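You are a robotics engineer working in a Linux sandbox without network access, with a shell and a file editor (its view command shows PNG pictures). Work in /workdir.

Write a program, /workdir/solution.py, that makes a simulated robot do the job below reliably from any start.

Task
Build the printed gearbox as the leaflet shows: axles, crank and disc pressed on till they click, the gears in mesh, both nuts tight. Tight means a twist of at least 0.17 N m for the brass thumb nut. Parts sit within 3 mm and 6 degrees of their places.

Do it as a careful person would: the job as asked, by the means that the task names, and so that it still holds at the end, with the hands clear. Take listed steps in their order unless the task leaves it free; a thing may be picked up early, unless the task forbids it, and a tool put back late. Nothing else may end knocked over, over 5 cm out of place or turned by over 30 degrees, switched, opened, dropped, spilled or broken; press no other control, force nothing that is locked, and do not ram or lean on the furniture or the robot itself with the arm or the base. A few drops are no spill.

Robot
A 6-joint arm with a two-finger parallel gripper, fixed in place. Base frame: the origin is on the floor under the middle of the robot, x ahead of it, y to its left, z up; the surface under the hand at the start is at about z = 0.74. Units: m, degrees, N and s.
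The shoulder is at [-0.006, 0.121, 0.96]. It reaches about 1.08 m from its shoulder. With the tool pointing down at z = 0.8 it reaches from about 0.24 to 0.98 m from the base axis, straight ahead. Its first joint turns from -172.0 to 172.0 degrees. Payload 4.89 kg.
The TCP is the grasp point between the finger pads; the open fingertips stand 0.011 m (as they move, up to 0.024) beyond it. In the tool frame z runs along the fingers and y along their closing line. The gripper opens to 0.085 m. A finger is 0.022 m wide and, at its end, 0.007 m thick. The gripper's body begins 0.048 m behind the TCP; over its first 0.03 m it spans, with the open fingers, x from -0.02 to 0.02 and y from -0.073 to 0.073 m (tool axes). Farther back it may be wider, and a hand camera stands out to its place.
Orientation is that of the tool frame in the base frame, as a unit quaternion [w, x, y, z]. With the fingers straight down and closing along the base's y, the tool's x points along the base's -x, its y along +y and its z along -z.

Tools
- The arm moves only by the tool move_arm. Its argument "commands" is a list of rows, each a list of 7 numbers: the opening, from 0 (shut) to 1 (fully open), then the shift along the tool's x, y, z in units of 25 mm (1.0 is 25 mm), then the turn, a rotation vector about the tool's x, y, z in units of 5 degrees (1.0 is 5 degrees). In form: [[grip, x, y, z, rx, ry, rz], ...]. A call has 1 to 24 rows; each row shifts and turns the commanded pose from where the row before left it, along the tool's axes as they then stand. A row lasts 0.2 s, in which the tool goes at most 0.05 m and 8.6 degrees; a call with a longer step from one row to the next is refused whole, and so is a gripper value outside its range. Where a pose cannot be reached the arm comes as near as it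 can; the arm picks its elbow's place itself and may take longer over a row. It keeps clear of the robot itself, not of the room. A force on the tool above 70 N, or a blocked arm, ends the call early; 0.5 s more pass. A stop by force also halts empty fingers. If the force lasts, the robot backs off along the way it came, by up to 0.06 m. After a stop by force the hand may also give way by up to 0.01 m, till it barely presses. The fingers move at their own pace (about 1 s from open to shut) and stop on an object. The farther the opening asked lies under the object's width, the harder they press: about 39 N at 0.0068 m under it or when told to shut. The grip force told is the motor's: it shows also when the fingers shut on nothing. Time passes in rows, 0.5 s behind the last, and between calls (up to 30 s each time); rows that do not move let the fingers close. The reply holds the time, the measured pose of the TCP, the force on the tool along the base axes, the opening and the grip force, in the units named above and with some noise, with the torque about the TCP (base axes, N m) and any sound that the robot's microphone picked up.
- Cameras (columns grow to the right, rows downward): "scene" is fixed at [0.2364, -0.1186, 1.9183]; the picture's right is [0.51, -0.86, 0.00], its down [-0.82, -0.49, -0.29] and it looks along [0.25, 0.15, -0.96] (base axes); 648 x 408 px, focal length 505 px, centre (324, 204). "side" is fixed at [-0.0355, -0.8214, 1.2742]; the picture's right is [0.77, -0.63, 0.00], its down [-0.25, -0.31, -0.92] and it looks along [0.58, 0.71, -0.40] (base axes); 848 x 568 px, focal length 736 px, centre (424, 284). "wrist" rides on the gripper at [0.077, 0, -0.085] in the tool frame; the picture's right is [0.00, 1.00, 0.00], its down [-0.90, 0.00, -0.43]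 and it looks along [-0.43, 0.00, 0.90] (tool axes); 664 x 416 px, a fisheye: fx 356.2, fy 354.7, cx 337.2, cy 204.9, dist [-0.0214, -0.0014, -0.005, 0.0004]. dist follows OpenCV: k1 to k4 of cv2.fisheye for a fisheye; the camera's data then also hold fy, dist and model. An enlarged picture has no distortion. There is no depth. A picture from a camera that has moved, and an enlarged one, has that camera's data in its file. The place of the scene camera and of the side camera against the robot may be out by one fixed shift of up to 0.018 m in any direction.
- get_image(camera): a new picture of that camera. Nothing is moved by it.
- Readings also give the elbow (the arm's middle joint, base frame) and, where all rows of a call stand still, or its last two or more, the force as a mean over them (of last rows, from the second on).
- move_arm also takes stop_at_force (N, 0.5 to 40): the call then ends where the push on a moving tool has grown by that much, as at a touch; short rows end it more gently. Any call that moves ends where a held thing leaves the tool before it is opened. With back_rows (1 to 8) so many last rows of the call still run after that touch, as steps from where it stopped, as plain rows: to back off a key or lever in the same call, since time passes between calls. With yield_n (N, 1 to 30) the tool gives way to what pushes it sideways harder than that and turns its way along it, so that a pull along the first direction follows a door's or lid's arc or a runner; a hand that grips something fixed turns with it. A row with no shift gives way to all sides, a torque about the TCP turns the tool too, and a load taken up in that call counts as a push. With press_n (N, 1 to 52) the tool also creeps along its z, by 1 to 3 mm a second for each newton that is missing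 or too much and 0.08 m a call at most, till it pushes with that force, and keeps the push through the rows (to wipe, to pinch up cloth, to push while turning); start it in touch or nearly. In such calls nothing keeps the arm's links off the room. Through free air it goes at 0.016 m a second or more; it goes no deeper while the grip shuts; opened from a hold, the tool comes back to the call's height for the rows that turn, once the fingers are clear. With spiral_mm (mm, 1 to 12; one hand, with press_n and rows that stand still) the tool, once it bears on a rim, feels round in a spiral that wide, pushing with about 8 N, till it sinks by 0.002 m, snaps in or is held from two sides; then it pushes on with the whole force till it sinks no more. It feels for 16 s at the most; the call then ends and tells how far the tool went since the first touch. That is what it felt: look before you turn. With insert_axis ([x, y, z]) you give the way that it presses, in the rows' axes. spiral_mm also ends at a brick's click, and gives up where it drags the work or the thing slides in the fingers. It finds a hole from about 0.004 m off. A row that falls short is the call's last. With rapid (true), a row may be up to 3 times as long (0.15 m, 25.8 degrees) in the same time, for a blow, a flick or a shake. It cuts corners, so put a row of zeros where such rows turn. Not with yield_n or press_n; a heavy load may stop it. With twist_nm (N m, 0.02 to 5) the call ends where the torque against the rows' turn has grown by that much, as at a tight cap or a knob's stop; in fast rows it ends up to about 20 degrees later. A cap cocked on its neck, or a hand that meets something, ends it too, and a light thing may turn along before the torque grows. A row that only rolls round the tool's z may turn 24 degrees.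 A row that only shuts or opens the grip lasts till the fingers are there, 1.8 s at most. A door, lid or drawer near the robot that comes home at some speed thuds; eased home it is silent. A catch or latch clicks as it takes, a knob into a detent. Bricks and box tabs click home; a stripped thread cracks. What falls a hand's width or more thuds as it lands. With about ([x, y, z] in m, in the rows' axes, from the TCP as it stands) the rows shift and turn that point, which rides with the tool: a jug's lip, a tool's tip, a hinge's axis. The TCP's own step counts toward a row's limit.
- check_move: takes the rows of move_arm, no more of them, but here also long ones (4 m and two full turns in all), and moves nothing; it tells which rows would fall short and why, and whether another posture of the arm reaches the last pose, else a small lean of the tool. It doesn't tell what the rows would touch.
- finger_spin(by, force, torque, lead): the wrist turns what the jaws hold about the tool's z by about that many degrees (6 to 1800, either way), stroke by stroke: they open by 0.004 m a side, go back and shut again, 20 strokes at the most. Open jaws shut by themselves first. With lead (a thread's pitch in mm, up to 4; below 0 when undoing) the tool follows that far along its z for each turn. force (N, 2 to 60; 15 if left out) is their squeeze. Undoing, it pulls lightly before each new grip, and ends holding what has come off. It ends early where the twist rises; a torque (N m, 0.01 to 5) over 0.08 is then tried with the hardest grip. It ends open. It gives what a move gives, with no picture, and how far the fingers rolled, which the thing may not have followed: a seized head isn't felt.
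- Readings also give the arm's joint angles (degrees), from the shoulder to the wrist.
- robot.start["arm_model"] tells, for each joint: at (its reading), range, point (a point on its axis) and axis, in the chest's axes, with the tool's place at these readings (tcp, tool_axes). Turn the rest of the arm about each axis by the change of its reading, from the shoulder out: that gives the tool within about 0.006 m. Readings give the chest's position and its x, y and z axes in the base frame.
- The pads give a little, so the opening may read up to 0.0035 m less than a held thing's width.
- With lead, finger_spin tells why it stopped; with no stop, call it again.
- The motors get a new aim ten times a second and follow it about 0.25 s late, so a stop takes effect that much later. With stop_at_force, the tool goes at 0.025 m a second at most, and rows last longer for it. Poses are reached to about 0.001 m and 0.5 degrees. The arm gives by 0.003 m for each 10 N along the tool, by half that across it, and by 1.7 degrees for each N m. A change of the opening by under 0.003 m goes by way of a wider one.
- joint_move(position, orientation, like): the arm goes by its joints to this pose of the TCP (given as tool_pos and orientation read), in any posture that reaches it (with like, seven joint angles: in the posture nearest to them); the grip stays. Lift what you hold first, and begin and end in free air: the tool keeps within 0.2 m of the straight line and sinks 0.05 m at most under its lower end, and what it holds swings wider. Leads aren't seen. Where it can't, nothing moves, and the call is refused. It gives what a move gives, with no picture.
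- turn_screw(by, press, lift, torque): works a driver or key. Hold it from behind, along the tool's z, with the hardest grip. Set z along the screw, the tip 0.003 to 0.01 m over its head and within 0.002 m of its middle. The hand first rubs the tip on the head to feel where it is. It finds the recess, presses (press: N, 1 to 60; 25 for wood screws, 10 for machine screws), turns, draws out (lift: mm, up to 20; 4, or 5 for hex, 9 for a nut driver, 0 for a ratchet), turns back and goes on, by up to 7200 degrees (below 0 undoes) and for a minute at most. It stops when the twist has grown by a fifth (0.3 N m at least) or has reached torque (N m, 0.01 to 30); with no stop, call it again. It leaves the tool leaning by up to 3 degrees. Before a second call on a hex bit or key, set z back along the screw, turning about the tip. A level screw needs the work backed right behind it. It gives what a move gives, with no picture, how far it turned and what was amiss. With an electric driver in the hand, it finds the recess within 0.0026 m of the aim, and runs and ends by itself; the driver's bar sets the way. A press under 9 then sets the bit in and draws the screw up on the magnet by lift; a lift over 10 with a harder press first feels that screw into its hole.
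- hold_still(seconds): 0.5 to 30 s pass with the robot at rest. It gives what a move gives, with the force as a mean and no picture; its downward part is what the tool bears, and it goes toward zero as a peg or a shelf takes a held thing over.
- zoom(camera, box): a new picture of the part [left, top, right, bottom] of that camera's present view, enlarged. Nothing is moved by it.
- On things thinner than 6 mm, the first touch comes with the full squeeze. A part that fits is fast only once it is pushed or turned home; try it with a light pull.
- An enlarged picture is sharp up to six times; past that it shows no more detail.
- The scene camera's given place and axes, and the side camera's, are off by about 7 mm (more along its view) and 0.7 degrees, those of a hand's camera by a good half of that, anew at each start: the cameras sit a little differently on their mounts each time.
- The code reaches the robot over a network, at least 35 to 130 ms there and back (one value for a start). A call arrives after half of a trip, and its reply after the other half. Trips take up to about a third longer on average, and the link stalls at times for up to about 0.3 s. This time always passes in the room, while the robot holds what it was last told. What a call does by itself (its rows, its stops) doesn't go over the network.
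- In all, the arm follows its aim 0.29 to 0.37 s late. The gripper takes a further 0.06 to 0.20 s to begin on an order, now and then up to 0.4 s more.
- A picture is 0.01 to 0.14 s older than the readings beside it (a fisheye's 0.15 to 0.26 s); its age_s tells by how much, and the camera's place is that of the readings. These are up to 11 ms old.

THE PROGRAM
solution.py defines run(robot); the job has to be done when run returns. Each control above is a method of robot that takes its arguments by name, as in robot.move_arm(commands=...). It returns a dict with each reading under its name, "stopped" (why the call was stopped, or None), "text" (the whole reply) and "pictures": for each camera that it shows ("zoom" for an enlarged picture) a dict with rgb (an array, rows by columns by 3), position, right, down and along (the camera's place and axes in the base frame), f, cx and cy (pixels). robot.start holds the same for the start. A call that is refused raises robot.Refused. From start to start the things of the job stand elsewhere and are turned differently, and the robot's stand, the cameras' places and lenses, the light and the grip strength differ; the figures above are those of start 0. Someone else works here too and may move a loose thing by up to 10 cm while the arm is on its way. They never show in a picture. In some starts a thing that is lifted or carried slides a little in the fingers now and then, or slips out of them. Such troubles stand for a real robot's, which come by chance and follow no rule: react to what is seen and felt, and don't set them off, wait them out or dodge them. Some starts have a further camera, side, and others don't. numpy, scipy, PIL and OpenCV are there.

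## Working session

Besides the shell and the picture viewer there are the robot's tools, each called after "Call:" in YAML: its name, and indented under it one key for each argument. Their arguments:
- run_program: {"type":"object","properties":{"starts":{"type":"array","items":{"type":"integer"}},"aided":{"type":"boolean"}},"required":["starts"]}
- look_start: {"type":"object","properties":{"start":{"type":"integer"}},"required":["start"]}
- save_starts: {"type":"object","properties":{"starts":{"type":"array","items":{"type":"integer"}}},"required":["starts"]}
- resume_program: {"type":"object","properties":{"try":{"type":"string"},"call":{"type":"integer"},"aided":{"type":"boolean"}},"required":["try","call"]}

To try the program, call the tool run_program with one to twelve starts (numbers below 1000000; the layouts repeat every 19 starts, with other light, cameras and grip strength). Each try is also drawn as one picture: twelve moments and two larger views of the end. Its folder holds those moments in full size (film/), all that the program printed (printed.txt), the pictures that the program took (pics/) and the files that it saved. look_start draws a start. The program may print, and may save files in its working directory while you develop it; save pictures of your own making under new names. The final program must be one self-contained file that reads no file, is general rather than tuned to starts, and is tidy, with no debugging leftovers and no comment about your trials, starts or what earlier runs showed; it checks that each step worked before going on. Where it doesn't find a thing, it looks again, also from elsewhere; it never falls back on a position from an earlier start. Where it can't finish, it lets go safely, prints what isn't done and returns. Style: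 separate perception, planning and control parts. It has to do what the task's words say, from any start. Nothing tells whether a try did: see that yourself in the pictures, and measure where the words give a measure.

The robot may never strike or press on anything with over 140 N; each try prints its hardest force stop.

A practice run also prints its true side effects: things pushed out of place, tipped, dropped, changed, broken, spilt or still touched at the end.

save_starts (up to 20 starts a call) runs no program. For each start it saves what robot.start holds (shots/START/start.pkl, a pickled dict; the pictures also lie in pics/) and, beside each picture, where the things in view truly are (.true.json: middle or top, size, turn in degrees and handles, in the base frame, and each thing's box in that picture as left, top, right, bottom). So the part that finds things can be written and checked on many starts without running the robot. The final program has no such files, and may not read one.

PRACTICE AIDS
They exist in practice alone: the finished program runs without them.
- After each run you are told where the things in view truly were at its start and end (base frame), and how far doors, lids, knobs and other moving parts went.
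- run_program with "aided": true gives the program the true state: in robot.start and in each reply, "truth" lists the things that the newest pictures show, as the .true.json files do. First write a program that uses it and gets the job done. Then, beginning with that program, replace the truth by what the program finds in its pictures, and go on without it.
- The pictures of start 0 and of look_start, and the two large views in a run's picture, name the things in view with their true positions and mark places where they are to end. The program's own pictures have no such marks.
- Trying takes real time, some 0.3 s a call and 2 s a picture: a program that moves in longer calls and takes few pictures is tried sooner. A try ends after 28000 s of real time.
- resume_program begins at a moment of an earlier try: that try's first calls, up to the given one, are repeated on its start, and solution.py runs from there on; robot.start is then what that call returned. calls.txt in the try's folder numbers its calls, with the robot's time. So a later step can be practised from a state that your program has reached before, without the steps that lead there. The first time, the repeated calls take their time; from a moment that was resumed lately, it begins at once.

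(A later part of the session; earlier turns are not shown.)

```bash
cd /workdir; cat src/a_head.py src/b_geom.py src/b_models.py src/c_view.py
```

```text
"""Builds the printed gearbox in the order of its leaflet.

Geometry    solid models of the parts, the fixtures and the hand
Perception  the hand camera finds things by colour and fits the models to their edges
Planning    reach, clearance, viewpoints and grips
Control     motions of the arm, and the picking and fitting of the parts

Lengths are in metres unless they are marked MM; angles are in degrees.
"""
import re
from collections import Counter
from copy import copy
from dataclasses import dataclass, field
from functools import cached_property, lru_cache
from itertools import islice, product

import cv2
import numpy as np
from scipy.optimize import least_squares
from scipy.spatial.transform import Rotation

MM = 0.001
UP = np.array([0.0, 0.0, 1.0])


# ======================================================================== geometry

def rotation(vector):
    """Matrix of a rotation vector given in degrees."""
    return cv2.Rodrigues(np.radians(np.asarray(vector, float)))[0]


def rotation_vector(matrix):
    return Rotation.from_matrix(matrix[:3, :3]).as_rotvec(degrees=True)


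def frame(position=(0, 0, 0), yaw=0.0, axes=None):
    pose = np.eye(4)
    pose[:3, :3] = rotation(UP * yaw) if axes is None else axes
    pose[:3, 3] = position
    return pose


def inverse(pose):
    return frame(-pose[:3, :3].T @ pose[:3, 3], axes=pose[:3, :3].T)


def apply(pose, points):
    return np.asarray(points, float) @ pose[:3, :3].T + pose[:3, 3]


def shifted(pose, offset):
    return frame(offset) @ pose


def turned(pose, vector, centre):
    """The pose turned by a rotation vector about a point."""
    turn = rotation(vector)
    return frame(centre - turn @ centre, axes=turn) @ pose


def heading(vector):
    return float(np.degrees(np.arctan2(vector[1], vector[0])))


def direction(yaw):
    return np.array([np.cos(np.radians(yaw)), np.sin(np.radians(yaw)), 0.0])


def wrap(angle, period=360.0):
    return (angle + period / 2) % period - period / 2


def tilt(pose):
    """Angle between the z axis of a pose and the vertical."""
    return float(np.degrees(np.arccos(np.clip(pose[2, 2], -1, 1))))


def length(vector):
    return np.linalg.norm(vector, axis=-1)


class Solid:
    """An upright prism between two heights; it is given in millimetres."""

    def __init__(self, half, low, high, centre=(0, 0), round_=False, bevels=(0, 0)):
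        self.half, self.centre = np.array(half) * MM, np.array(centre) * MM
        self.low, self.high, self.round, self.bevels = low * MM, high * MM, round_, np.array(bevels) * MM

    def moved(self, offset):
        (x, y, z), (low, high) = offset / MM, np.array([self.low, self.high]) / MM
        return Solid(self.half / MM, low + z, high + z, self.centre / MM + (x, y), self.round, self.bevels / MM)

    def outline(self):
        """Points along the rim and their outward normals."""
        if self.round:
            angle = np.linspace(0, 2 * np.pi, int(np.clip(self.half[0] * 5000, 24, 72)), False)
            normals = np.stack([np.cos(angle), np.sin(angle)], 1)
            return self.centre + normals * self.half, normals
        points, normals = [], []
        for normal in np.array([[1, 0], [0, 1], [-1, 0], [0, -1]]):
            along = normal[::-1] * self.half
            run = np.linspace(-0.88, 0.88, int(np.clip(length(along) * 700, 4, 50)))
            points.append(self.centre + normal * self.half + run[:, None] * along)
            normals.append(np.tile(normal, (len(run), 1)))
        return np.vstack(points), np.vstack(normals).astype(float)

    def distance(self, points):
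        """Horizontal distance of points from the footprint, negative inside it."""
        offset = points[..., :2] - self.centre
        if self.round:
            return length(offset) - self.half[0]
        outside = abs(offset) - self.half
        return length(np.maximum(outside, 0)) + np.minimum(outside.max(-1), 0)

    def surface(self, spacing):
        """Points that cover the walls and both faces."""
        runs = [np.linspace(-half, half, int(2 * half / spacing) + 2) for half in self.half]
        face = np.stack(np.meshgrid(*runs), -1).reshape(-1, 2)
        if self.round:
            radius = self.half[0] - self.distance(self.centre + self.half * [1, 0])
            rim = np.array([direction(a)[:2] for a in np.linspace(0, 360, int(7 * radius / spacing) + 5, False)]) * radius
            face = np.vstack([face[length(face) < radius], rim])
        else:
            rim = face[(abs(face) == self.half).any(1)]
        levels = np.linspace(self.low, self.high, int((self.high - self.low) / spacing) + 2)
        layers = [(face if z in (self.low, self.high) else rim, z) for z in levels]
        return np.vstack([np.column_stack([layer + self.centre, np.full(len(layer), z)]) for layer, z in layers])

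    def hides(self, points, eye, skin=0.3 * MM):
        """Which of the lines from the points to the eye pass through the solid."""
        start = (points - (*self.centre, (self.low + self.high) / 2)).T.copy()
        ray = (eye - points + 1e-12).T.copy()
        half = np.array([[*self.half, (self.high - self.low) / 2]]).T - skin
        first, second = (-half - start) / ray, (half - start) / ray
        enter, leave = np.minimum(first, second).max(0), np.maximum(first, second).min(0)
        if self.round:
            square = ray[0] ** 2 + ray[1] ** 2
            nearest = -(start[0] * ray[0] + start[1] * ray[1]) / square
            spread = nearest ** 2 - (start[0] ** 2 + start[1] ** 2 - half[0] ** 2) / square
            chord = np.sqrt(np.maximum(spread, 0))
            enter, leave = np.maximum(enter, nearest - chord), np.minimum(leave, nearest + chord)
        return np.maximum(enter, 0) < np.minimum(leave, 1)


def cylinder(radius, low=0, high=0, centre=(0, 0), bevels=(0, 0)):
    return Solid((radius, radius), low, high, centre, True, bevels)


def block(half_x, half_y, low=0, high=0, centre=(0, 0)):
    return Solid((half_x, half_y), low, high, centre)


class Cog(Solid):
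    """A toothed wheel of module 2 with a tooth on the x axis."""

    def __init__(self, teeth, low, high):
        super().__init__((teeth - 2.5,) * 2, low, high, round_=True, bevels=(1.5, 1.5))
        self.teeth = teeth

    def outline(self):
        root = self.half[0] / MM
        flank = [(root + 1.5, 1.45, 0.1, 1), (root + 3.3, 0.9, 0.3, 0.95)]
        tooth = np.array(flank + [(x, -y, nx, -ny) for x, y, nx, ny in flank] + [(root + 4.4, 0, 1, 0)])
        turns = [rotation(UP * 360 / self.teeth * k)[:2, :2].T for k in range(self.teeth)]
        return np.vstack([tooth[:, :2] @ t for t in turns]) * MM, np.vstack([tooth[:, 2:] @ t for t in turns])

    def distance(self, points):
        return super().distance(points) - 4.5 * MM


@dataclass(eq=False)
class Model:
    """The shape of a thing: solids, and outlines (holes, prints) marked on their faces."""
    name: str
    colour: str
    solids: list
    marks: list = field(default_factory=list)    # (solid, height in mm, +1 on an upper face or -1 on a lower one)
    period: float = 0.0                          # the turn after which it looks the same; 0 if it is round
    tips: tuple = ()                             # how far it may have tipped when it does not stand upright

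    @cached_property
    def height(self):
        return max(solid.high for solid in self.solids)

    @cached_property
    def radius(self):
        return max(length(solid.outline()[0]).max() for solid in self.solids)

    @cached_property
    def cloud(self):
        return np.vstack([solid.surface(4 * MM if solid.half.min() < 30 * MM else 10 * MM) for solid in self.solids])

    @cached_property
    def corners(self):
        return np.array([(*(solid.centre + solid.half * (x, y)), z) for solid in self.solids
                         for x, y, z in product((-1, 1), (-1, 1), (solid.low, solid.high))])

    @cached_property
    def box(self):
        low, high = self.corners.min(0) / MM, self.corners.max(0) / MM
        return block(*(high - low)[:2] / 2, low[2], high[2], (high + low)[:2] / 2)

    def distance(self, points):
        """Distance of points from the model, negative inside it."""
        nearest = np.full(len(points), np.inf)
        for solid in self.solids:
            across, upward = solid.distance(points), np.maximum(solid.low - points[:, 2], points[:, 2] - solid.high)
            outside = np.hypot(np.maximum(across, 0), np.maximum(upward, 0))
            nearest = np.minimum(nearest, outside + np.minimum(np.maximum(across, upward), 0))
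        return nearest

    @cached_property
    def rims(self):
        """All rims as rows of: point, outward normal, facing, and whether a wall starts there."""
        rims = [(s, z, facing, 1) for s in self.solids
                for z, facing in ((s.low + s.bevels[0], -1), (s.high - s.bevels[1], 1))]
        rims += [(s, z * MM, facing, 0) for s, z, facing in self.marks]
        rows = []
        for solid, z, facing, walled in rims:
            points, normals = solid.outline()
            one = np.ones((len(points), 1))
            rows.append(np.hstack([points, one * z, normals, one * 0, one * facing, one * walled]))
        return np.vstack(rows)

    def edges(self, eye):
        """Points, tangents and weights of the edges that face an eye given in the model's frame."""
        points, normals, facing, walled = self.rims[:, :3], self.rims[:, 3:6], self.rims[:, 6], self.rims[:, 7] > 0
        face = (eye[2] - points[:, 2]) * facing > 0
        wall = (((eye - points) * normals).sum(1) > 0) & walled
        shown = face | wall
        found = [(points[shown], np.cross(UP, normals[shown]), np.where(face & wall, 0.3, 1.0)[shown])]
        for solid in self.solids:
            away = eye[:2] - solid.centre
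            if solid.round and not isinstance(solid, Cog) and length(away) > 1.5 * solid.half[0]:
                spread = np.degrees(np.arccos(solid.half[0] / length(away)))
                count = int((solid.high - solid.low) * min(1.0, length(away) / abs(eye[2] - solid.high)) / (1.5 * MM))
                heights = np.linspace(solid.low, solid.high, count + 2)[1:-1]
                for side in (-spread, spread):
                    foot = np.r_[solid.centre, 0] + direction(heading(away) + side) * solid.half[0]
                    found.append((foot + heights[:, None] * UP, np.tile(UP, (count, 1)), np.ones(count)))
        return [np.concatenate(column) for column in zip(*found)]


@dataclass(eq=False)
class Thing:
    """A model at a pose."""
    model: Model
    pose: np.ndarray
    match: float = 0.0

    @property
    def position(self):
        return self.pose[:3, 3]

    @property
    def middle(self):
        return apply(self.pose, UP * self.model.height / 2)

    @property
    def yaw(self):
        return heading(self.pose[:3, 1]) - 90

    @property
    def cloud(self):
        return apply(self.pose, self.model.cloud)

    def at(self, pose):
        return Thing(self.model, pose, self.match)

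    def distance(self, points):
        return self.model.distance(apply(inverse(self.pose), np.atleast_2d(points)))

    def hides(self, points, eye):
        back = inverse(self.pose)
        points, eye = apply(back, points), apply(back, eye)
        hidden = self.model.box.hides(points, eye)
        if hidden.any():
            hidden[hidden] = np.any([solid.hides(points[hidden], eye) for solid in self.model.solids], axis=0)
        return hidden


# ======================================================================== the parts and the fixtures (mm)

def bore(radius, height):
    return [(cylinder(radius), height, 1), (cylinder(radius), 0, -1)]


def sleeve(name, colour, height, hole):
    return Model(name, colour, [cylinder(9, 0, height, bevels=(0.5, 0.5))], bore(hole, height), tips=(90,))


def double_gear(colour):
    faces = [(cylinder(9.7), 18, 1), (cylinder(23.4), 9, 1), (cylinder(23.4), 0, -1)]
    return Model(f"{colour} gear", colour, [Cog(26, 0, 9), Cog(12, 9, 18)], bore(4.3, 18) + faces, 180, (147, 180))


def gear_with_tube(name, colour, teeth, wheel, height, tip):
    solids = [Cog(teeth, 0, wheel), cylinder(8.9, wheel, height, bevels=(0, 0.9))]
    return Model(name, colour, solids, bore(4.2, height), 360 / teeth, (tip,))


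PITCH, STUD, DECK = 38.8, 104.2, 22
AXLE_X = [(k - 1.5) * PITCH for k in range(4)]

BASE = Model("base", "black",
             [block(119, 39.5, 0, 8), block(116, 33, 8, DECK)]
             + [cylinder(3, DECK, 90, (x, 0), bevels=(0, 1)) for x in (-STUD, STUD)],
             [(cylinder(4.2, centre=(x, 0)), DECK, 1) for x in AXLE_X] + [(block(30, 5.5, centre=(-75, -26)), DECK, 1)], 360)
AXLE = Model("axle", "steel", [cylinder(4, 0, 70, bevels=(1.4, 1.4))], bore(2.8, 70), tips=(90,))
SHORT = sleeve("short spacer", "white", 9, 4.4)
MEDIUM = sleeve("medium spacer", "yellow", 18, 4.4)
LONG = sleeve("long spacer", "purple", 27, 4.4)
PILLAR = sleeve("pillar", "black", 46, 3.5)
NUT = Model("thumb nut", "yellow", [cylinder(12.3, 0, 11.5)], bore(3.4, 11.5), tips=(90,))
PINION = gear_with_tube("pinion", "orange", 12, 18, 66, 96)
BLUE, GREEN = double_gear("blue"), double_gear("green")
RED = gear_with_tube("output gear", "red", 26, 9, 39, 122)
BAR = Model("bridge bar", "teal", [block(116, 15, 0, 8)],
            [(cylinder(radius, centre=(side * x, 0)), z, facing) for x, radius in ((STUD, 3.75), (58.2, 9.75), (19.4, 4.65))
             for side in (-1, 1) for z, facing in ((8, 1), (0, -1))], 180)
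CRANK = Model("crank", "orange", [cylinder(13, 0, 15), block(28.4, 7.7, 15, 21, (4.8, 0)), cylinder(7.7, 15, 21, (33.2, 0)),
                                  cylinder(6, 21, 40, (33.2, 0), bevels=(0, 1.3))], [], 360)
DISC = Model("disc", "red", [cylinder(13, 0, 15), cylinder(26, 15, 24)], tips=(49, 180))
TURNING = (PINION, BLUE, GREEN, RED, CRANK)
PARTS = (BAR, RED, DISC, PINION, CRANK, BLUE, GREEN, LONG, MEDIUM, NUT, SHORT, PILLAR, AXLE)


def tray(name, *fittings):
    rims = [block(2.5, 144, 6, 11, (x, 0)) for x in (-107, 107)] + [block(109.5, 2.5, 6, 11, (0, y)) for y in (-141.5, 141.5)]
    return Model(name, "grey", [block(109.5, 144, 0, 6), *rims, *fittings], period=360)


AXLE_TRAY = tray("axle tray", block(11, 105, 6, 21.5, (68, 0)), *(cylinder(3, 6, 18, (0, y)) for y in (50, 100)))
BAR_TRAY = tray("bar tray", *(block(20, 4, 6, 18, (85, y)) for y in (-81, 81)))
LEAFLET = Model("leaflet", "cream", [block(151, 213, -3, 0, (151, 0))], [(block(24, 74.5, centre=(46, -122.5)), 0, 1)], 360)
LEANING_BACK = frame(axes=rotation((0, -60, 0)))
BAR_REST = 12 * MM    # the height of the blocks on which the bar lies in its tray
RACK_PLACES = [(68, y, 6) for y in (-90, -30, 30, 90)]


# ======================================================================== the hand (mm, tool frame)

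WIDEST = 85 * MM


def fingertip(gap):
    """How far beyond the TCP the fingertips stand at an opening."""
    link = 57.15 * MM
    return 24 * MM - link + np.sqrt(link ** 2 - (gap / 2 - 6 * MM) ** 2)


@lru_cache(maxsize=None)
< truncated lines 354-358 >
...high in ((11, inner, inner + 7, tip - 38, tip),
                                             (8, inner + 7, inner + 13, tip - 38, tip - 6),
                                             (20, inner + 1, inner + 16, tip - 60, tip - 38),
                                             (14, inner + 16, inner + 32, tip - 60, tip - 43),
                                             (20, min(inner, inner / 2 + 4), max(inner + 32, 62), -95, tip - 58)):
            solids.append(block(half_x, (far - near) / 2, low, high, (0, side * (near + far) / 2)))
    return Model("hand", "black", solids)


HOUSING = Model("camera and its bracket", "black", [block(20, 20, -122, -78, (82, 0)), block(16, 8, -135, -105, (52, 0)),
                                                    block(14, 26, -135, -88, (-50, 0)), cylinder(46, -200, -150)])


# ======================================================================== perception

CAMERA_ON_TOOL = frame((0.0768, 0, -0.0844), axes=np.array([[0, -0.9026, -0.4305], [1, 0, 0], [0, -0.4305, 0.9026]]))
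TABLE = 0.74                               # its height, till the pictures tell it better
BENCH_TOP = ((-0.48, 0.33), (-0.33, 0.92))  # its extent along x and y of the bench frame
LIKELY, SURE = 0.4, 0.7                    # matches at which a part counts as seen
HUES = {"red": (-15, 11), "orange": (11, 32), "yellow": (32, 70), "green": (100, 160), "teal": (170, 202),
        "blue": (203, 240), "purple": (245, 300)}


def mount_error(numbers):
    return frame(numbers[:3], axes=rotation(numbers[3:]))


class View:
    """A picture with its camera; `blockers` are things that may hide what is looked for."""

    def __init__(self, picture, mount=np.eye(4)):
        self.rgb = picture["rgb"]
        left, _, right = np.linalg.svd(np.array([picture["right"], picture["down"], picture["along"]], float).T)
        self.stated = frame(picture["position"], axes=left @ right)
        self.focal = np.array([picture["f"], picture.get("fy", picture["f"])])
        self.centre = np.array([picture["cx"], picture["cy"]]) - 0.5
        self.fisheye = picture.get("dist")
        self.size = np.array(self.rgb.shape[1::-1])
        self.blockers = []
        self.contrasts = {}
        self.remount(mount)

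    def remount(self, mount):
        self.pose = self.stated @ mount
        self.eye = self.pose[:3, 3]

    def behind(self, things):
        """The same view with further blockers."""
        twin = copy(self)
        twin.blockers, twin.features = [*self.blockers, *things], self.features
        return twin

    def bend(self, angle):
        square, (first, second, third, fourth) = angle * angle, self.fisheye
        return angle * (1 + square * (first + square * (second + square * (third + square * fourth))))

    def project(self, points):
        local = (points - self.eye) @ self.pose[:3, :3]
        if self.fisheye is None:
            scale = 1 / np.maximum(local[..., 2], 1e-4)
        else:
            across = np.sqrt(local[..., 0] ** 2 + local[..., 1] ** 2) + 1e-9
            scale = self.bend(np.minimum(np.arctan2(across, local[..., 2]), 1.5)) / across
        return local[..., :2] * scale[..., None] * self.focal + self.centre

    def at_height(self, pixels, z):
        """Where the rays through the pixels meet the level z."""
        flat = (np.asarray(pixels, float) - self.centre) / self.focal
        if self.fisheye is not None:
            bent = length(flat)[..., None] + 1e-9
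            angles = np.linspace(0, 1.4, 200)
            flat = flat / bent * np.tan(np.interp(bent, self.bend(angles), angles))
        rays = np.concatenate([flat, np.ones_like(flat[..., :1])], -1) @ self.pose[:3, :3].T
        return self.eye + rays * (z - self.eye[2]) / np.minimum(rays[..., 2:], -1e-3)

    def pixel(self, point):
        """The length that one pixel covers at a point."""
        return length(point - self.eye) / self.focal[0]

    def shows(self, points):
        """Which of the points lie in the picture with no blocker before them."""
        pixels = self.project(points)
        shown = ((pixels > 3) & (pixels < self.size - 4)).all(-1)
        for blocker in self.blockers:
            if shown.any():
                shown[shown] = ~blocker.hides(points[shown], self.eye)
        return shown

    def balanced(self):
        """The picture with its colour cast taken out."""
        image = cv2.GaussianBlur(self.rgb.astype(np.float32), (0, 0), 0.8)
        some = image[::6, ::6].reshape(-1, 3) + 1
        grey = some[(some.min(1) > 0.78 * some.max(1)) & (some.min(1) > 35)]
        cast = np.median(grey / grey.mean(1, keepdims=True), axis=0) if len(grey) > 50 else np.ones(3)
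        return image / cast.astype(np.float32)

    @cached_property
    def features(self):
        """Brightness and two colour differences, all free of the exposure."""
        red, green, blue = cv2.split(self.balanced())
        level = (red + green + blue) / 3 + 20
        return cv2.merge([np.log(level), (red - green) / level, ((red + green) / 2 - blue) / level])

    @cached_property
    def colours(self):
        """A mask for each colour; white and black are what stands out from the grey around it."""
        hue, saturation, value = cv2.split(cv2.cvtColor(self.balanced() / 255, cv2.COLOR_RGB2HSV))
        vivid = (saturation > 0.22) & (value > 0.1)
        masks = {name: vivid & ((hue - first) % 360 < last - first) for name, (first, last) in HUES.items()}
        level, shrink = self.features[..., 0], 180 / self.focal[0]
        around = cv2.medianBlur((cv2.resize(level, None, fx=shrink, fy=shrink) * 40).astype(np.uint8), 31)
        lighter = level - cv2.resize(around.astype(np.float32) / 40, level.shape[::-1])
        return {**masks, "white": ~vivid & ((lighter > 0.08) | (self.rgb.min(2) > 245)), "black": ~vivid & (lighter < -0.2),
                "steel": ~vivid & (abs(lighter) > 0.12)}

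    def patches(self, colour):
        """The pixels of each patch of a colour, both as it is and with its thin parts cut off."""
        found = []
        for width in (2, round(self.focal[0] / 50)):
            brush = cv2.getStructuringElement(cv2.MORPH_ELLIPSE, (width, width))
            mask = cv2.morphologyEx(self.colours[colour].astype(np.uint8), cv2.MORPH_OPEN, brush)
            _, labels, boxes, _ = cv2.connectedComponentsWithStats(mask)
            found += [np.argwhere(labels[top:top + high, left:left + wide] == label)[:, ::-1] + (left, top)
                      for label, (left, top, wide, high, area) in enumerate(boxes) if label and area >= 20]
        return found

    def sample(self, image, pixels):
        if not pixels.size:
            return np.zeros((*pixels.shape[:2], 3))
        return cv2.remap(image, pixels.astype(np.float32), None, cv2.INTER_LINEAR, borderMode=cv2.BORDER_REPLICATE)

    def contrast(self, level):
        """Edge strength (0 to 255) in eight directions, in a picture reduced by 2 ** level."""
        if level not in self.contrasts:
            image = self.features
            for _ in range(level):
                image = cv2.pyrDown(image)
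            across, down = cv2.Sobel(image, -1, 1, 0) / 4, cv2.Sobel(image, -1, 0, 1) / 4
            xx, xy, yy = (across * across).sum(2), (across * down).sum(2), (down * down).sum(2)
            strength = np.sqrt(xx + yy)
            strength *= 255 / (strength + 0.08)
            angle = np.arctan2(2 * xy, xx - yy)
            self.contrasts[level] = np.stack([(strength * np.maximum(np.cos(angle - k * np.pi / 4), 0)).astype(np.uint8)
                                              for k in range(8)])
        return self.contrasts[level]

    def edges(self, thing):
        """The edges of a thing that show: points, their pixels, normals in the picture and weights."""
        points, tangents, weights = thing.model.edges(apply(inverse(thing.pose), self.eye))
        points, tangents = apply(thing.pose, points), tangents @ thing.pose[:3, :3].T
        shown = self.shows(points) & ~thing.hides(points, self.eye)
        points, pixels = points[shown], self.project(points[shown])
        along = self.project(points + tangents[shown] * 1e-4) - pixels
        normals = along[:, ::-1] * [1, -1] / (length(along)[:, None] + 1e-12)
        return points, pixels, normals, weights[shown]

    def nearest_edges(self, pixels, normals, reach):
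        """For each pixel, the offset along its normal to the likeliest edge within reach, and its contrast."""
        steps = np.arange(-np.ceil(reach) - 1.5, np.ceil(reach) + 1.6, 0.5)
        profile = self.sample(self.features, pixels[:, None] + normals[:, None] * steps[:, None])
        slope = length(profile[:, 4:] - profile[:, :-4])
        before, peak, after = slope[:, :-2], slope[:, 1:-1], slope[:, 2:]
        steps = steps[3:-3]
        merit = np.where((peak >= before) & (peak >= after), peak, 0)
        best = (merit / (merit + 0.15) * np.exp(-0.7 * (steps / reach) ** 2)).argmax(1)
        pick = np.arange(len(best)), best
        curve = np.minimum(before[pick] - 2 * peak[pick] + after[pick], -1e-6)
        return steps[best] + 0.25 * np.clip((before[pick] - after[pick]) / curve, -2, 2), merit[pick]


def certainty(contrast):
    return np.clip((contrast - 0.015) / 0.05, 0, 1)


def sweep(views, thing, offsets, step):
    """How well the thing's edges meet edges in the pictures when it is shifted by each offset."""
    total, weight = np.zeros(len(offsets)), 1e-9
    for view in views:
        points, pixels, normals, weights = view.edges(thing)
        if len(points) < 8:
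            continue
        some = np.unique(np.linspace(0, len(points) - 1, 80).astype(int))
        level = int(np.clip(np.round(np.log2(step / view.pixel(points[len(points) // 2]) / 1.2)), 0, 4))
        contrast = view.contrast(level)
        planes = np.round(np.arctan2(normals[some, 1], normals[some, 0]) * 8 / np.pi).astype(int) % 8
        where = np.round(view.project(points[some] + offsets[:, None]) / 2 ** level).astype(int)
        columns, rows = where[..., 0].clip(0, contrast.shape[2] - 1), where[..., 1].clip(0, contrast.shape[1] - 1)
        total += contrast[planes, rows, columns] @ weights[some] * len(points) / len(some) / 255
        weight += weights.sum()
    return total / weight


def grid(reach, step, axes=((1, 0, 0), (0, 1, 0))):
    """Offsets that fill a disc in the plane of two axes."""
    run = np.arange(-np.ceil(reach / step), np.ceil(reach / step) + 0.5) * step
    flat = np.stack(np.meshgrid(run, run), -1).reshape(-1, 2)
    return flat[length(flat) <= reach + step / 2] @ np.array(axes, float)


def search(views, things, offsets, step):
    """The best of several trial poses, each shifted by all the offsets."""
    best = None
    for thing in things:
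        scores = sweep(views, thing, offsets, step)
        if best is None or scores.max() > best.match:
            best = Thing(thing.model, shifted(thing.pose, offsets[scores.argmax()]), scores.max())
    return best


def refine(views, thing, freedom, reach=2 * MM, axes=np.eye(3)):
    """Fits a thing to the edges near it. `freedom` gives the expected shift (mm) and turn about `axes`."""
    scale = np.array(freedom, float) * np.r_[[MM] * 3, [np.pi / 180] * 3]
    moved = np.zeros(6)
    for share in (1, 1, 0.6, 0.4, 0.25, 0.15, 0.15):
        rows, errors, weights, widths = [np.zeros((0, 6))], [[]], [[]], [[]]
        for view in views:
            points, pixels, normals, weight = view.edges(thing)
            if len(points) < 4:
                continue
            span = max(2.0, reach * share / view.pixel(thing.middle))
            offset, contrast = view.nearest_edges(pixels, normals, span)
            pull = np.stack([((view.project(points + axis * 1e-5) - pixels) * normals).sum(1) for axis in axes.T], 1) * 1e5
            rows.append(np.hstack([pull, np.cross((points - thing.middle) @ axes, pull)]) * scale)
            errors.append(offset)
            weights.append(weight * certainty(contrast) * 0.3)
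            widths.append(np.full(len(offset), span / 2.5))
        rows, errors, weights, widths = map(np.concatenate, (rows, errors, weights, widths))
        step = np.zeros(6)
        for _ in range(4):
            trust = weights / (1 + ((errors - rows @ step) / widths) ** 2) / widths ** 2
            step = np.linalg.solve(rows.T @ (rows * trust[:, None]) + np.eye(6), rows.T @ (errors * trust) - moved)
        moved += step
        step *= scale
        thing = thing.at(shifted(turned(thing.pose, axes @ np.degrees(step[3:]), thing.middle), axes @ step[:3]))
    thing.match = agreement(views, thing)
    return thing


def agreement(views, thing, slack=0.35 * MM):
    """The share of the thing's visible edges that the pictures show in their places."""
    met, total = 0.0, 3.0
    for view in views:
        _, pixels, normals, weights = view.edges(thing)
        if len(pixels):
            span = max(1.2, slack / view.pixel(thing.middle))
            offset, contrast = view.nearest_edges(pixels, normals, span)
            _, lengthwise = view.nearest_edges(pixels, normals[:, ::-1] * [1, -1], 0.5)
            met += (weights * certainty(contrast) * (abs(offset) <= span) * (contrast > lengthwise)).sum()
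            total += weights.sum()
    return met / total


def calibrate(views, base):
    """The error of the camera's mount, and the base, from pictures of the base taken from many sides."""
    def assume(numbers):
        for view in views:
            view.remount(mount_error(numbers[4:]))
        return base.at(frame(numbers[:3], numbers[3]))

    def misses(numbers):
        pose = assume(numbers).pose
        return np.concatenate([((view.project(apply(pose, points)) - pixels) * normals).sum(1) * weights
                               for view, (points, pixels, normals, weights) in zip(views, seen)]
                              + [numbers[4:7] / (5 * MM), numbers[7:] / 0.4])

    numbers = np.r_[base.position, base.yaw, np.zeros(6)]
    trials = [base.at(frame(base.position, base.yaw + turn)) for turn in (-1.5, 0, 1.5)]
    for stage, reach in enumerate((1.5, 2, 1.5, 1, 0.6, 0.6)):
        common, seen = assume(numbers), []
        for view in views:
            guess = common
            if stage == 0:
                guess = refine([view], search([view], trials, grid(12 * MM, MM), MM), (2, 2, 6, 0, 0, 1))
            points, pixels, normals, weights = view.edges(guess)
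            offsets, contrast = view.nearest_edges(pixels, normals, max(2.0, reach * MM / view.pixel(guess.middle)))
            seen.append((apply(inverse(guess.pose), points), pixels + normals * offsets[:, None], normals,
                         (weights > 0.5) * certainty(contrast)))
        numbers = least_squares(misses, numbers, loss="cauchy", f_scale=0.6 * reach,
                                x_scale=[MM] * 3 + [0.1] + [MM] * 3 + [0.1] * 3).x
    base = assume(numbers)
    base.match = agreement(views, base)
    return mount_error(numbers[4:]), base
```

```bash
cd /workdir; sed -n 72,88p src/b_models.py; cat src/d_find.py src/e_arm.py
```

```text
@lru_cache(maxsize=None)
def hand_model(gap_mm):
    inner, tip = gap_mm / 2, fingertip(gap_mm * MM) / MM
    solids = [block(20, 45, -90, -62), cylinder(42, -190, -85)]
    for side in (-1, 1):
        for half_x, near, far, low, high in ((11, inner, inner + 7, tip - 38, tip),
                                             (8, inner + 7, inner + 13, tip - 38, tip - 6),
                                             (20, inner + 1, inner + 16, tip - 60, tip - 38),
                                             (14, inner + 16, inner + 32, tip - 60, tip - 43),
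                                             (20, min(inner, inner / 2 + 4), max(inner + 32, 62), -95, tip - 58)):
            solids.append(block(half_x, (far - near) / 2, low, high, (0, side * (near + far) / 2)))
    return Model("hand", "black", solids)


HOUSING = Model("camera and its bracket", "black", [block(20, 20, -122, -78, (82, 0)), block(16, 8, -135, -105, (52, 0)),
                                                    block(14, 26, -135, -88, (-50, 0)), cylinder(46, -200, -150)])


def colouring(view, thing):
    """The share of a thing's outline that is filled with its colour."""
    outline = np.zeros(view.rgb.shape[:2], np.uint8)
    for solid in thing.model.solids:
        hull = cv2.convexHull(view.project(apply(thing.pose, solid.surface(20 * MM))).round().astype(np.int32))
        cv2.fillConvexPoly(outline, hull, 1)
    return view.colours[thing.model.colour][outline > 0].sum() / (outline.sum() + 1)


def best_views(views, point, count=3):
    """The views that show a point, the sharpest first."""
    return sorted((view for view in views if view.shows(point[None])[0]), key=lambda view: view.pixel(point))[:count]


def find_bench(view, table):
    """The bench's frame, told by the bridge bar: x points away from the robot. None if the bar does not show whole."""
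    for pixels in view.patches(BAR.colour):
        points = view.at_height(pixels, table + 0.025)[:, :2]
        (x, y), sides, angle = cv2.minAreaRect(points.astype(np.float32))
        if 0.21 < max(sides) < 0.26 and 0.02 < min(sides) < 0.06:
            yaw = angle + 90 * (sides[0] > sides[1])
            return frame((x, y, table), heading((x, y)) + wrap(yaw - heading((x, y)), 180))
    return None


def find_fixture(views, guess, reach, rise=0):
    """A large thing within reach of where it is expected, and up to some millimetres higher or lower."""
    near = sorted(views, key=lambda view: length(view.eye - guess.middle))[:4]
    for turns, reach, step in ((range(-8, 9, 2), reach, 4 * MM), (np.arange(-3, 3.1, 0.5), 12 * MM, 1.5 * MM)):
        trials = [guess.at(turned(guess.pose, UP * turn, guess.position)) for turn in turns]
        guess = search(near, trials, grid(reach, step), step)
    return refine(near, guess, (2, 2, rise, 0, 0, 1), (2 + rise) * MM)


def brightness(views, points):
    """The middle brightness of each point among the views that show it."""
    flat = points.reshape(-1, 3)
    levels = [np.ma.array(view.sample(view.features, view.project(points))[..., 0].ravel(), mask=~view.shows(flat))
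              for view in views]
    levels = np.ma.median(np.ma.array(levels), axis=0)
    return levels.filled(np.ma.median(levels)).reshape(points.shape[:2])


def find_base(views, bench):
    """The base is the darkest oblong on the bench; its label tells its ends apart."""
    cell = 5 * MM
    xs, ys = (np.arange(low, high, cell) for low, high in BENCH_TOP)
    points = apply(bench, np.stack(np.meshgrid(xs, ys, [DECK * MM]), -1)[:, :, 0])
    plan = brightness(views, points).astype(np.float32)
    window = np.stack(np.meshgrid(*[np.arange(-28, 29) * cell] * 2, [0]), -1)[:, :, 0]
    yaws, responses = np.arange(0, 180, 4), []
    for yaw in yaws:
        local = apply(frame(yaw=-yaw), window)
        strips = [block(116, half, centre=(0, y)).distance(local) < 0 for half, y in ((33, 0), (8, 52), (8, -52))]
        deck, *sides = (cv2.filter2D(plan, -1, strip / strip.sum(), borderType=cv2.BORDER_REPLICATE) for strip in strips)
        responses.append(np.minimum(*sides) - deck)
    responses, fits = np.array(responses), []
    for _ in range(4):
        turn, row, column = np.unravel_index(responses.argmax(), responses.shape)
        place = points[row, column]
        responses[:, length(points - place) < 0.08] = 0
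        guess = Thing(BASE, frame(place - UP * DECK * MM, heading(bench[:3, 0]) + yaws[turn]))
        fits.append(find_fixture(views, guess, 0.02, rise=4))
    base = max(fits, key=lambda fit: fit.match)
    label = np.array([[(x, -26, DECK) for x in range(-100, -49, 5)]]) * MM
    ends = [base.at(base.pose @ frame(yaw=turn)) for turn in (0, 180)]
    return max(ends, key=lambda end: brightness(views, apply(end.pose, label)).mean())


def resting(model, tip, yaw, point):
    """A part tipped and turned so, lying or standing with its bulk over a point of a surface."""
    axes = rotation(UP * yaw) @ rotation((0, tip, 0))
    cloud = model.cloud @ axes.T
    return Thing(model, frame(point - np.r_[cloud[:, :2].mean(0), cloud[:, 2].min()], axes=axes))


def find_spin(views, thing):
    """A toothed part turned about its axis till its teeth meet those in the pictures."""
    trials = [thing.at(thing.pose @ frame(yaw=turn)) for turn in np.arange(0, thing.model.period, 1.5)]
    return search(views, trials, np.zeros((1, 3)), 0.3 * MM)


def fit_part(views, model, tip, point):
    """The best fit of a part that rests near a point."""
    toothed = isinstance(model.solids[0], Cog)
    step = 1.5 * MM if model.radius < 0.03 else 3 * MM
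    if tip % 180 == 0 and (toothed or not model.period):
        yaws = (0, 3.5, 7, 10.5) if toothed else (0,)
    else:
        yaws = np.arange(0, 360, np.degrees(2.5 * step / max(model.radius, model.height / 2)))
    trials = [resting(model, tip, yaw, point) for yaw in yaws]
    part = search(views, trials, grid(10 * MM + model.radius / 4, step), step)
    freedom = (2, 2, 0, 0, 0, 5 if len(yaws) > 1 else 0)
    part = refine(views, part, freedom)
    if toothed and part.match > 0.25:
        part = refine(views, find_spin(views[:2], part), freedom, MM)
    if model is not AXLE or tip:
        part.match *= min(1.0, max(colouring(view, part) for view in views) / (0.35 if model is SHORT else 0.6))
    return part


def refit(views, part, reach=3 * MM):
    """A resting part fitted anew, close to where it was."""
    spin = 5 if part.model.period or tilt(part.pose) > 15 else 0
    return refine(views, search(views, [part], grid(reach, 0.7 * MM), 0.7 * MM), (2, 2, 0, 0, 0, spin))


def fit_in_hand(view, part, tool):
    """A held part as a picture shows it. A picture hardly tells a slide along the line of sight, so none is assumed."""
    across, spin = tool[:3, 1], 3 * bool(part.model.period)
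    sight = part.middle - view.eye - across * ((part.middle - view.eye) @ across)
    aside = np.cross(across, sight) / length(sight)
    firm = refine([view], part, (2, 1, 0, 0, 0, spin), axes=tool[:3, :3])
    if firm.match > 0.75 * part.match and length(firm.middle - part.middle) < 0.7 * MM:
        return firm
    fits, axes = [], np.array([aside, across, np.cross(aside, across)]).T
    for swings, reach in (((0,), 4), (range(-30, 31, 2), 12)):
        trials = [part.at(turned(part.pose, across * swing, part.middle)) for swing in swings]
        fit = search([view], trials, np.arange(-reach, reach, 0.4)[:, None] * aside * MM, 0.4 * MM)
        fit = refine([view], fit, (2, 0.5, 0, 0, 2 * (len(swings) > 1), 0), MM, axes)
        fits.append(refine([view], fit, (0.2, 0.5, 0, 0, 0, spin), MM, tool[:3, :3]))
    return fits[1] if fits[1].match > fits[0].match + 0.12 else fits[0]


def fit_on_pin(view, model, base, place, span):
    """A part on its pin, anywhere from its place up to `span` higher."""
    rises = np.arange(-2 * MM, span, 0.7 * MM)[:, None] * UP
    turns = (0,) if model is BAR else np.arange(0, model.period or 1, 1.5 if model.period < 360 else 4)
    trials = [Thing(model, base.pose @ frame(place, turn)) for turn in turns]
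    return refine([view], search([view], trials, rises, 0.7 * MM), (0.15, 0.15, 3, 0, 0, 3 * bool(model.period)), 1.5 * MM)


def clear(thing, other):
    """Whether two things can both be where they were fitted."""
    apart = length(other.middle - thing.middle)
    return apart > 0.2 or apart > 7 * MM and other.distance(thing.cloud).min() > -1.5 * MM


def distinct(fits):
    """The best of the fits, without those that claim the room of a better one."""
    kept = []
    for fit in sorted(fits, key=lambda fit: -fit.match):
        if all(clear(fit, other) for other in kept):
            kept.append(fit)
    return kept


class Bench:
    """What stands where: the fixtures, the base with the parts fitted to it, and the loose parts."""

    def __init__(self, pose):
        self.pose, self.trays, self.base, self.fitted, self.loose = pose, [], None, [], []
        self.leaflet = Thing(LEAFLET, pose @ frame((0.095, 0.28, 0)) @ LEANING_BACK)

    @property
    def table(self):
        return self.pose[2, 3]

    @property
    def assembly(self):
        return [part.at(self.base.pose @ part.pose) for part in self.fitted]

    @property
    def framework(self):
        """The base and those fitted parts that do not turn, as one thing."""
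        parts = [part for part in self.fitted if part.model not in TURNING]
        solids = [solid.moved(part.position) for part in parts for solid in part.model.solids]
        marks = [(solid.moved(part.position), z + part.position[2] / MM, side) for part in parts for solid, z, side in part.model.marks]
        return Thing(Model("frame", "black", BASE.solids + solids, BASE.marks + marks, 360), self.base.pose)

    @property
    def needed(self):
        """How many of each kind of part are not fitted yet."""
        return Counter(step.model for step in STEPS[len(self.fitted):])

    @property
    def fixed(self):
        return [self.leaflet, *self.trays, *[self.base] * (self.base is not None), *self.assembly]

    def find_fixtures(self, views):
        self.leaflet = find_fixture(views, Thing(LEAFLET, self.pose @ frame((0.095, 0.28, 0)) @ LEANING_BACK), 0.13)
        self.trays = [find_fixture(views, Thing(model, self.pose @ frame(place)), 0.06)
                      for model, place in ((AXLE_TRAY, (-0.082, 0.59, 0)), (BAR_TRAY, (-0.082, 0, 0)))]

    def follow_base(self, view):
        """Fits the base anew, since it stands loose; tells whether the picture shows it."""
        wheels = view.behind(part for part in self.assembly if part.model in TURNING)
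        work = refine([wheels], self.framework, (1, 1, 0, 0, 0, 0.5))
        if work.match < 0.55:
            trials = [work.at(work.pose @ frame(yaw=turn)) for turn in np.arange(-4, 4.1, 0.5)]
            other = refine([wheels], search([wheels], trials, grid(12 * MM, MM), MM), (1, 1, 0, 0, 0, 0.5))
            work = other if other.match > work.match + 0.1 else work
        if work.match > 0.4:
            self.base = refine([view.behind(self.assembly)], self.base.at(work.pose), (0.3, 0.3, 0, 0, 0, 0.2), MM)
        return work.match > 0.4

    def support(self, point):
        """The point of the table, a tray or the base's deck that lies under a point."""
        floors = [(tray, tray.model.solids[0]) for tray in self.trays] + [(self.base, BASE.solids[1])]
        heights = [floor.high for thing, floor in floors if floor.distance(apply(inverse(thing.pose), point)) < 0]
        return np.r_[point[:2], self.table + max(heights, default=0.0)]

    def holds(self, point):
        low, high = np.array(BENCH_TOP).T
        local = apply(inverse(self.pose), point)[:2]
        return (local > low).all() and (local < high).all()

    def spots(self, views, model, tip):
        """Points at which patches of the part's colour and size show, those seen most often first."""
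        found, size = [], 2 * model.radius * max(model.height, min(model.radius, 0.03))
        height = resting(model, tip, 0, np.zeros(3)).cloud[:, 2].mean()
        for view in views:
            for pixels in view.patches(model.colour) + (view.patches("black") if model is SHORT else []):
                ground = self.support(view.at_height(pixels.mean(0), self.table + height))
                point = view.at_height(pixels.mean(0), ground[2] + height)
                if (0.15 < len(pixels) * view.pixel(point) ** 2 / size < 4 and length(point - view.eye) < 0.55
                        and self.holds(point) and view.shows(point[None])[0]):
                    found.append(point)
        found, spots = np.reshape(found, (-1, 3)), []
        while len(found):
            near = length(found[:, None] - found) < 8 * MM + model.radius / 4
            group = near[near.sum(1).argmax()]
            spots.append(found[group].mean(0))
            found = found[~group]
        return spots

    def racked_axles(self, views):
        for place in RACK_PLACES:
            axle = Thing(AXLE, self.trays[0].pose @ frame(np.array(place) * MM))
            near = best_views(views, apply(axle.pose, UP * AXLE.height))
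            if near:
                yield refine(near, search(near, [axle], grid(4 * MM, MM), MM), (1, 1, 0, 0, 0, 0))

    def find_parts(self, views):
        """Adds the loose parts that the views show; the search for a kind ends when enough of it are sure."""
        views, counts = [view.behind(self.fixed) for view in views], self.needed
        fits = [*self.loose, *(self.racked_axles(views) if counts[AXLE] else ())]
        models = [model for model in PARTS if counts[model]]
        for model, tip in [(model, 0) for model in models] + [(model, tip) for model in models for tip in model.tips]:
            for point in self.spots(views, model, tip)[:10 if tip else 80]:
                sure = distinct(fit for fit in fits if fit.match > SURE)
                if sum(fit.model is model for fit in sure) >= counts[model]:
                    break
                near, ground = best_views(views, point), self.support(point)
                if near and all(fit.distance(point)[0] > 3 * MM for fit in sure):
                    fits += [fit_part(near, model, tip, ground + UP * rise) for rise in ((0, BAR_REST) if model is BAR else (0,))]
        fits = distinct(fit for fit in fits if fit.match > LIKELY and all(clear(fit, fitted) for fitted in self.assembly))
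        self.loose = [fit for model in models for fit in [fit for fit in fits if fit.model is model][:counts[model]]]


# ======================================================================== planning

def hand_axes(yaw, pitch=0.0):
    """Tool axes that point down, leaning by `pitch` about the closing line; the camera looks towards `yaw`."""
    return rotation(UP * yaw) @ np.diag([-1.0, 1.0, -1.0]) @ rotation((0, pitch, 0))


@dataclass
class Posture:
    swivel: float       # the first joint
    roll: float         # the last joint
    stretch: float      # the share of its full length that the arm spans
    reach: float        # the distance of the wrist from the first joint's axis
    skew: float         # how far the tool leans out of the arm's plane
    wrist: np.ndarray   # the middles of the three wrist joints

    def possible(self, slack=0.0):
        return (0.185 - 0.005 * slack < self.stretch < 0.982 + 0.006 * slack and self.reach > 0.2 and abs(self.roll) < 170 + 2 * slack
                and abs(self.swivel) < 165 and abs(self.skew) < 60)


class Kinematics:
    """Closed-form postures of the arm, with the elbow up as it starts."""

    def __init__(self, start):
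        model = start["arm_model"]
        points, side = np.array(model["point"]), np.array(model["axis"][1])
        self.origin = points[0] + start["chest position"]
        offsets = (points - points[0]) @ side
        flat = points - offsets[:, None] * side
        self.upper_arm, self.forearm = length(flat[3] - flat[1]), length(flat[4] - flat[3])
        self.offset, self.wrist_width = offsets[6], offsets[6] - offsets[4]
        self.wrist_length, self.hand_length = length(flat[6] - flat[5]) / np.sqrt(2), length(model["tcp"] - points[6])
        self.hand_length += self.wrist_length

    def posture(self, pose):
        along = pose[:3, 2]
        outer = pose[:3, 3] - along * self.hand_length
        away = outer - self.origin
        swivel = heading(away) - np.degrees(np.arcsin(min(1.0, self.offset / (length(away[:2]) + 1e-9))))
        side = direction(swivel + 90)
        link = np.cross(side, along)
        link /= length(link) + 1e-9
        middle = outer + link * self.wrist_length
        roll = np.degrees(np.arctan2(np.cross(link, pose[:3, 0]) @ along, link @ pose[:3, 0]))
        inner = middle - side * self.wrist_width
        stretch = length(middle - side * self.offset - self.origin) / (self.upper_arm + self.forearm)
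        skew = np.degrees(np.arcsin(side @ along))
        return Posture(swivel, roll, stretch, length(away[:2]), skew, np.array([outer, middle, inner]))

    def blend(self, start, goal, step=45 * MM):
        """Poses on the way to the goal: round the first joint, with the last one turning evenly within its range."""
        first, last = self.posture(start), self.posture(goal)
        spin = (last.swivel - last.roll) - (first.swivel - first.roll)
        lean = rotation_vector((rotation(UP * spin) @ start[:3, :3]).T @ goal[:3, :3])
        ends = np.array([(heading(away), length(away[:2]), away[2]) for away in np.array([start, goal])[:, :3, 3] - self.origin])

        def between(share):
            angle, radius, z = ends[0] + (ends[1] - ends[0]) * share
            pose = frame(self.origin + direction(angle) * radius + UP * z,
                         axes=rotation(UP * spin * share) @ start[:3, :3] @ rotation(lean * share))
            return pose @ frame(yaw=first.roll + (last.roll - first.roll) * share - self.posture(pose).roll)

        count = 1
        while True:
            poses = [between(share) for share in np.linspace(0, 1, count + 1)]
            steps = [inverse(before) @ after for before, after in zip(poses, poses[1:])]
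            excess = max(max(length(one[:3, 3]) / step, length(rotation_vector(one)) / 8) for one in steps)
            if excess <= 1.001:
                return poses[1:]
            count = int(np.ceil(count * excess))

    def drawn_in(self, pose, by=0.0):
        """The pose brought nearer to the robot by at least so much, and till it is within reach."""
        inward = -direction(heading(pose[:3, 3] - self.origin))
        pose = shifted(pose, inward * np.clip(self.posture(pose).reach - 0.35, 0, by))
        while self.posture(pose).stretch > 0.982 and self.posture(pose).reach > 0.35:
            pose = shifted(pose, inward * 5 * MM)
        return pose


class Space:
    """The things that the hand has to keep clear of."""

    def __init__(self, kinematics, table, things):
        self.kinematics, self.table, self.things = kinematics, table, things
        self.points = np.vstack([thing.cloud for thing in things] + [np.zeros((0, 3))])

    def keep_near(self, point, reach):
        self.points = self.points[length(self.points - point) < reach]

    def room(self, pose, gap, load=None, above=-np.inf):
        """The least distance of the hand, the wrist and a load from the table and from what stands `above` a level."""
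        hand, wrist = hand_model(round(gap / MM)), self.kinematics.posture(pose).wrist
        points = self.points[self.points[:, 2] > above]
        local = apply(inverse(pose), points)
        near = local[(abs(local[:, :2]) < (0.13, 0.11)).all(1) & (local[:, 2] < 0.05) & (local[:, 2] > -0.22)]
        high = points[points[:, 2] > wrist[:, 2].min() - 0.09]
        gaps = [hand.distance(near), HOUSING.distance(near) - 3 * MM, length(high[:, None] - wrist).ravel() - 0.07]
        if above < self.table:
            corners = apply(pose, np.vstack([hand.corners, HOUSING.corners]))
            gaps += [corners[:, 2] - self.table, wrist[:, 2] - 0.07 - self.table]
        if load is not None:
            near = local[length(local - load.middle) < load.model.radius + load.model.height + 0.02]
            gaps.append(load.model.distance(apply(inverse(load.pose), near)))
        return np.concatenate(gaps + [[0.03]]).min()

    def level_to_pass(self, start, goal, width):
        """The top of the highest thing, the leaflet aside, near the way between two poses."""
        track = np.array([pose[:2, 3] for pose in [start, *self.kinematics.blend(start, goal)]])
        tops = [self.table]
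        for thing in self.things:
            if thing.model is not LEAFLET and length(track - thing.middle[:2]).min() < thing.model.radius + width:
                tops.append(thing.cloud[:, 2].max())
        return max(tops)

    def route(self, start, goal, gap, load=None):
        """Poses that lead to the goal, if possible up, over everything and down; None if there is no clear way."""
        corners = hand_model(round(gap / MM)).corners
        if load is not None:
            corners = np.vstack([corners, load.cloud])
        level = self.level_to_pass(start, goal, 0.12 if load is None else 0.08 + load.model.radius) + 0.02
        given = min(self.room(start, gap, load), self.room(goal, gap, load)) - MM

        def raised(pose, extra, inward):
            lack = level + extra - apply(pose, corners)[:, 2].min()
            return self.kinematics.drawn_in(shifted(pose, UP * max(0, lack)), inward)

        def legs(stops, step):
            return [self.kinematics.blend(here, there, step) for here, there in zip(stops, stops[1:]) if not np.allclose(here, there)]

        detours = ((0, 0), (0.04, 0), (0, 0.1), (0.05, 0.2), (0.1, 0.3), (0.1, 0.5), (-0.1, 0.1))
        for least, rises, sinks, (extra, inward) in product((8 * MM, 3 * MM), (True, False), (True, False), detours):
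            stops = [start, raised(start, extra, 0) if rises else start, raised(start, extra, inward),
                     raised(goal, extra, inward), raised(goal, extra, 0) if sinks else goal, goal]
            if all(self.kinematics.posture(pose).possible(slack=2) and self.room(pose, gap, load) > min(least, given)
                   for leg in legs(stops, 15 * MM) for pose in leg):
                return [pose for leg in legs(stops, 45 * MM) for pose in (*leg, leg[-1])]
        return None

    def lookout(self, target, distance, yaw, pitch=0.0, roll=0.0, bearing=25.0):
        """The pose from which the camera has the target at a distance, `bearing` degrees off the tool's z."""
        axes = hand_axes(yaw, pitch) @ rotation((roll, 0, 0))
        sight = rotation((0, -bearing, 0)) @ UP * distance
        return frame(target - axes @ (CAMERA_ON_TOOL[:3, 3] + sight), axes=axes)

    def free(self, pose, gap=WIDEST):
        return self.kinematics.posture(pose).possible() and self.room(pose, gap) > 20 * MM

    def viewpoints(self, target, distance, yaw, bearing=25.0, blockers=()):
        """Free poses with a clear sight of the target, those nearest to the wish first."""
        choices = product((1, 1.25, 1.55, 2), range(-180, 180, 20), (0, -10, 10, -20, 20, -30, 30))
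        for far, turn, pitch in sorted(choices, key=lambda c: c[0] * 3 + abs(c[1]) / 60 + abs(c[2]) / 14):
            pose = self.lookout(target, distance * far, yaw + turn, pitch, bearing=bearing)
            eye = apply(pose, CAMERA_ON_TOOL[:3, 3])
            if self.free(pose) and not any(thing.hides(target[None], eye)[0] for thing in blockers):
                yield pose
```

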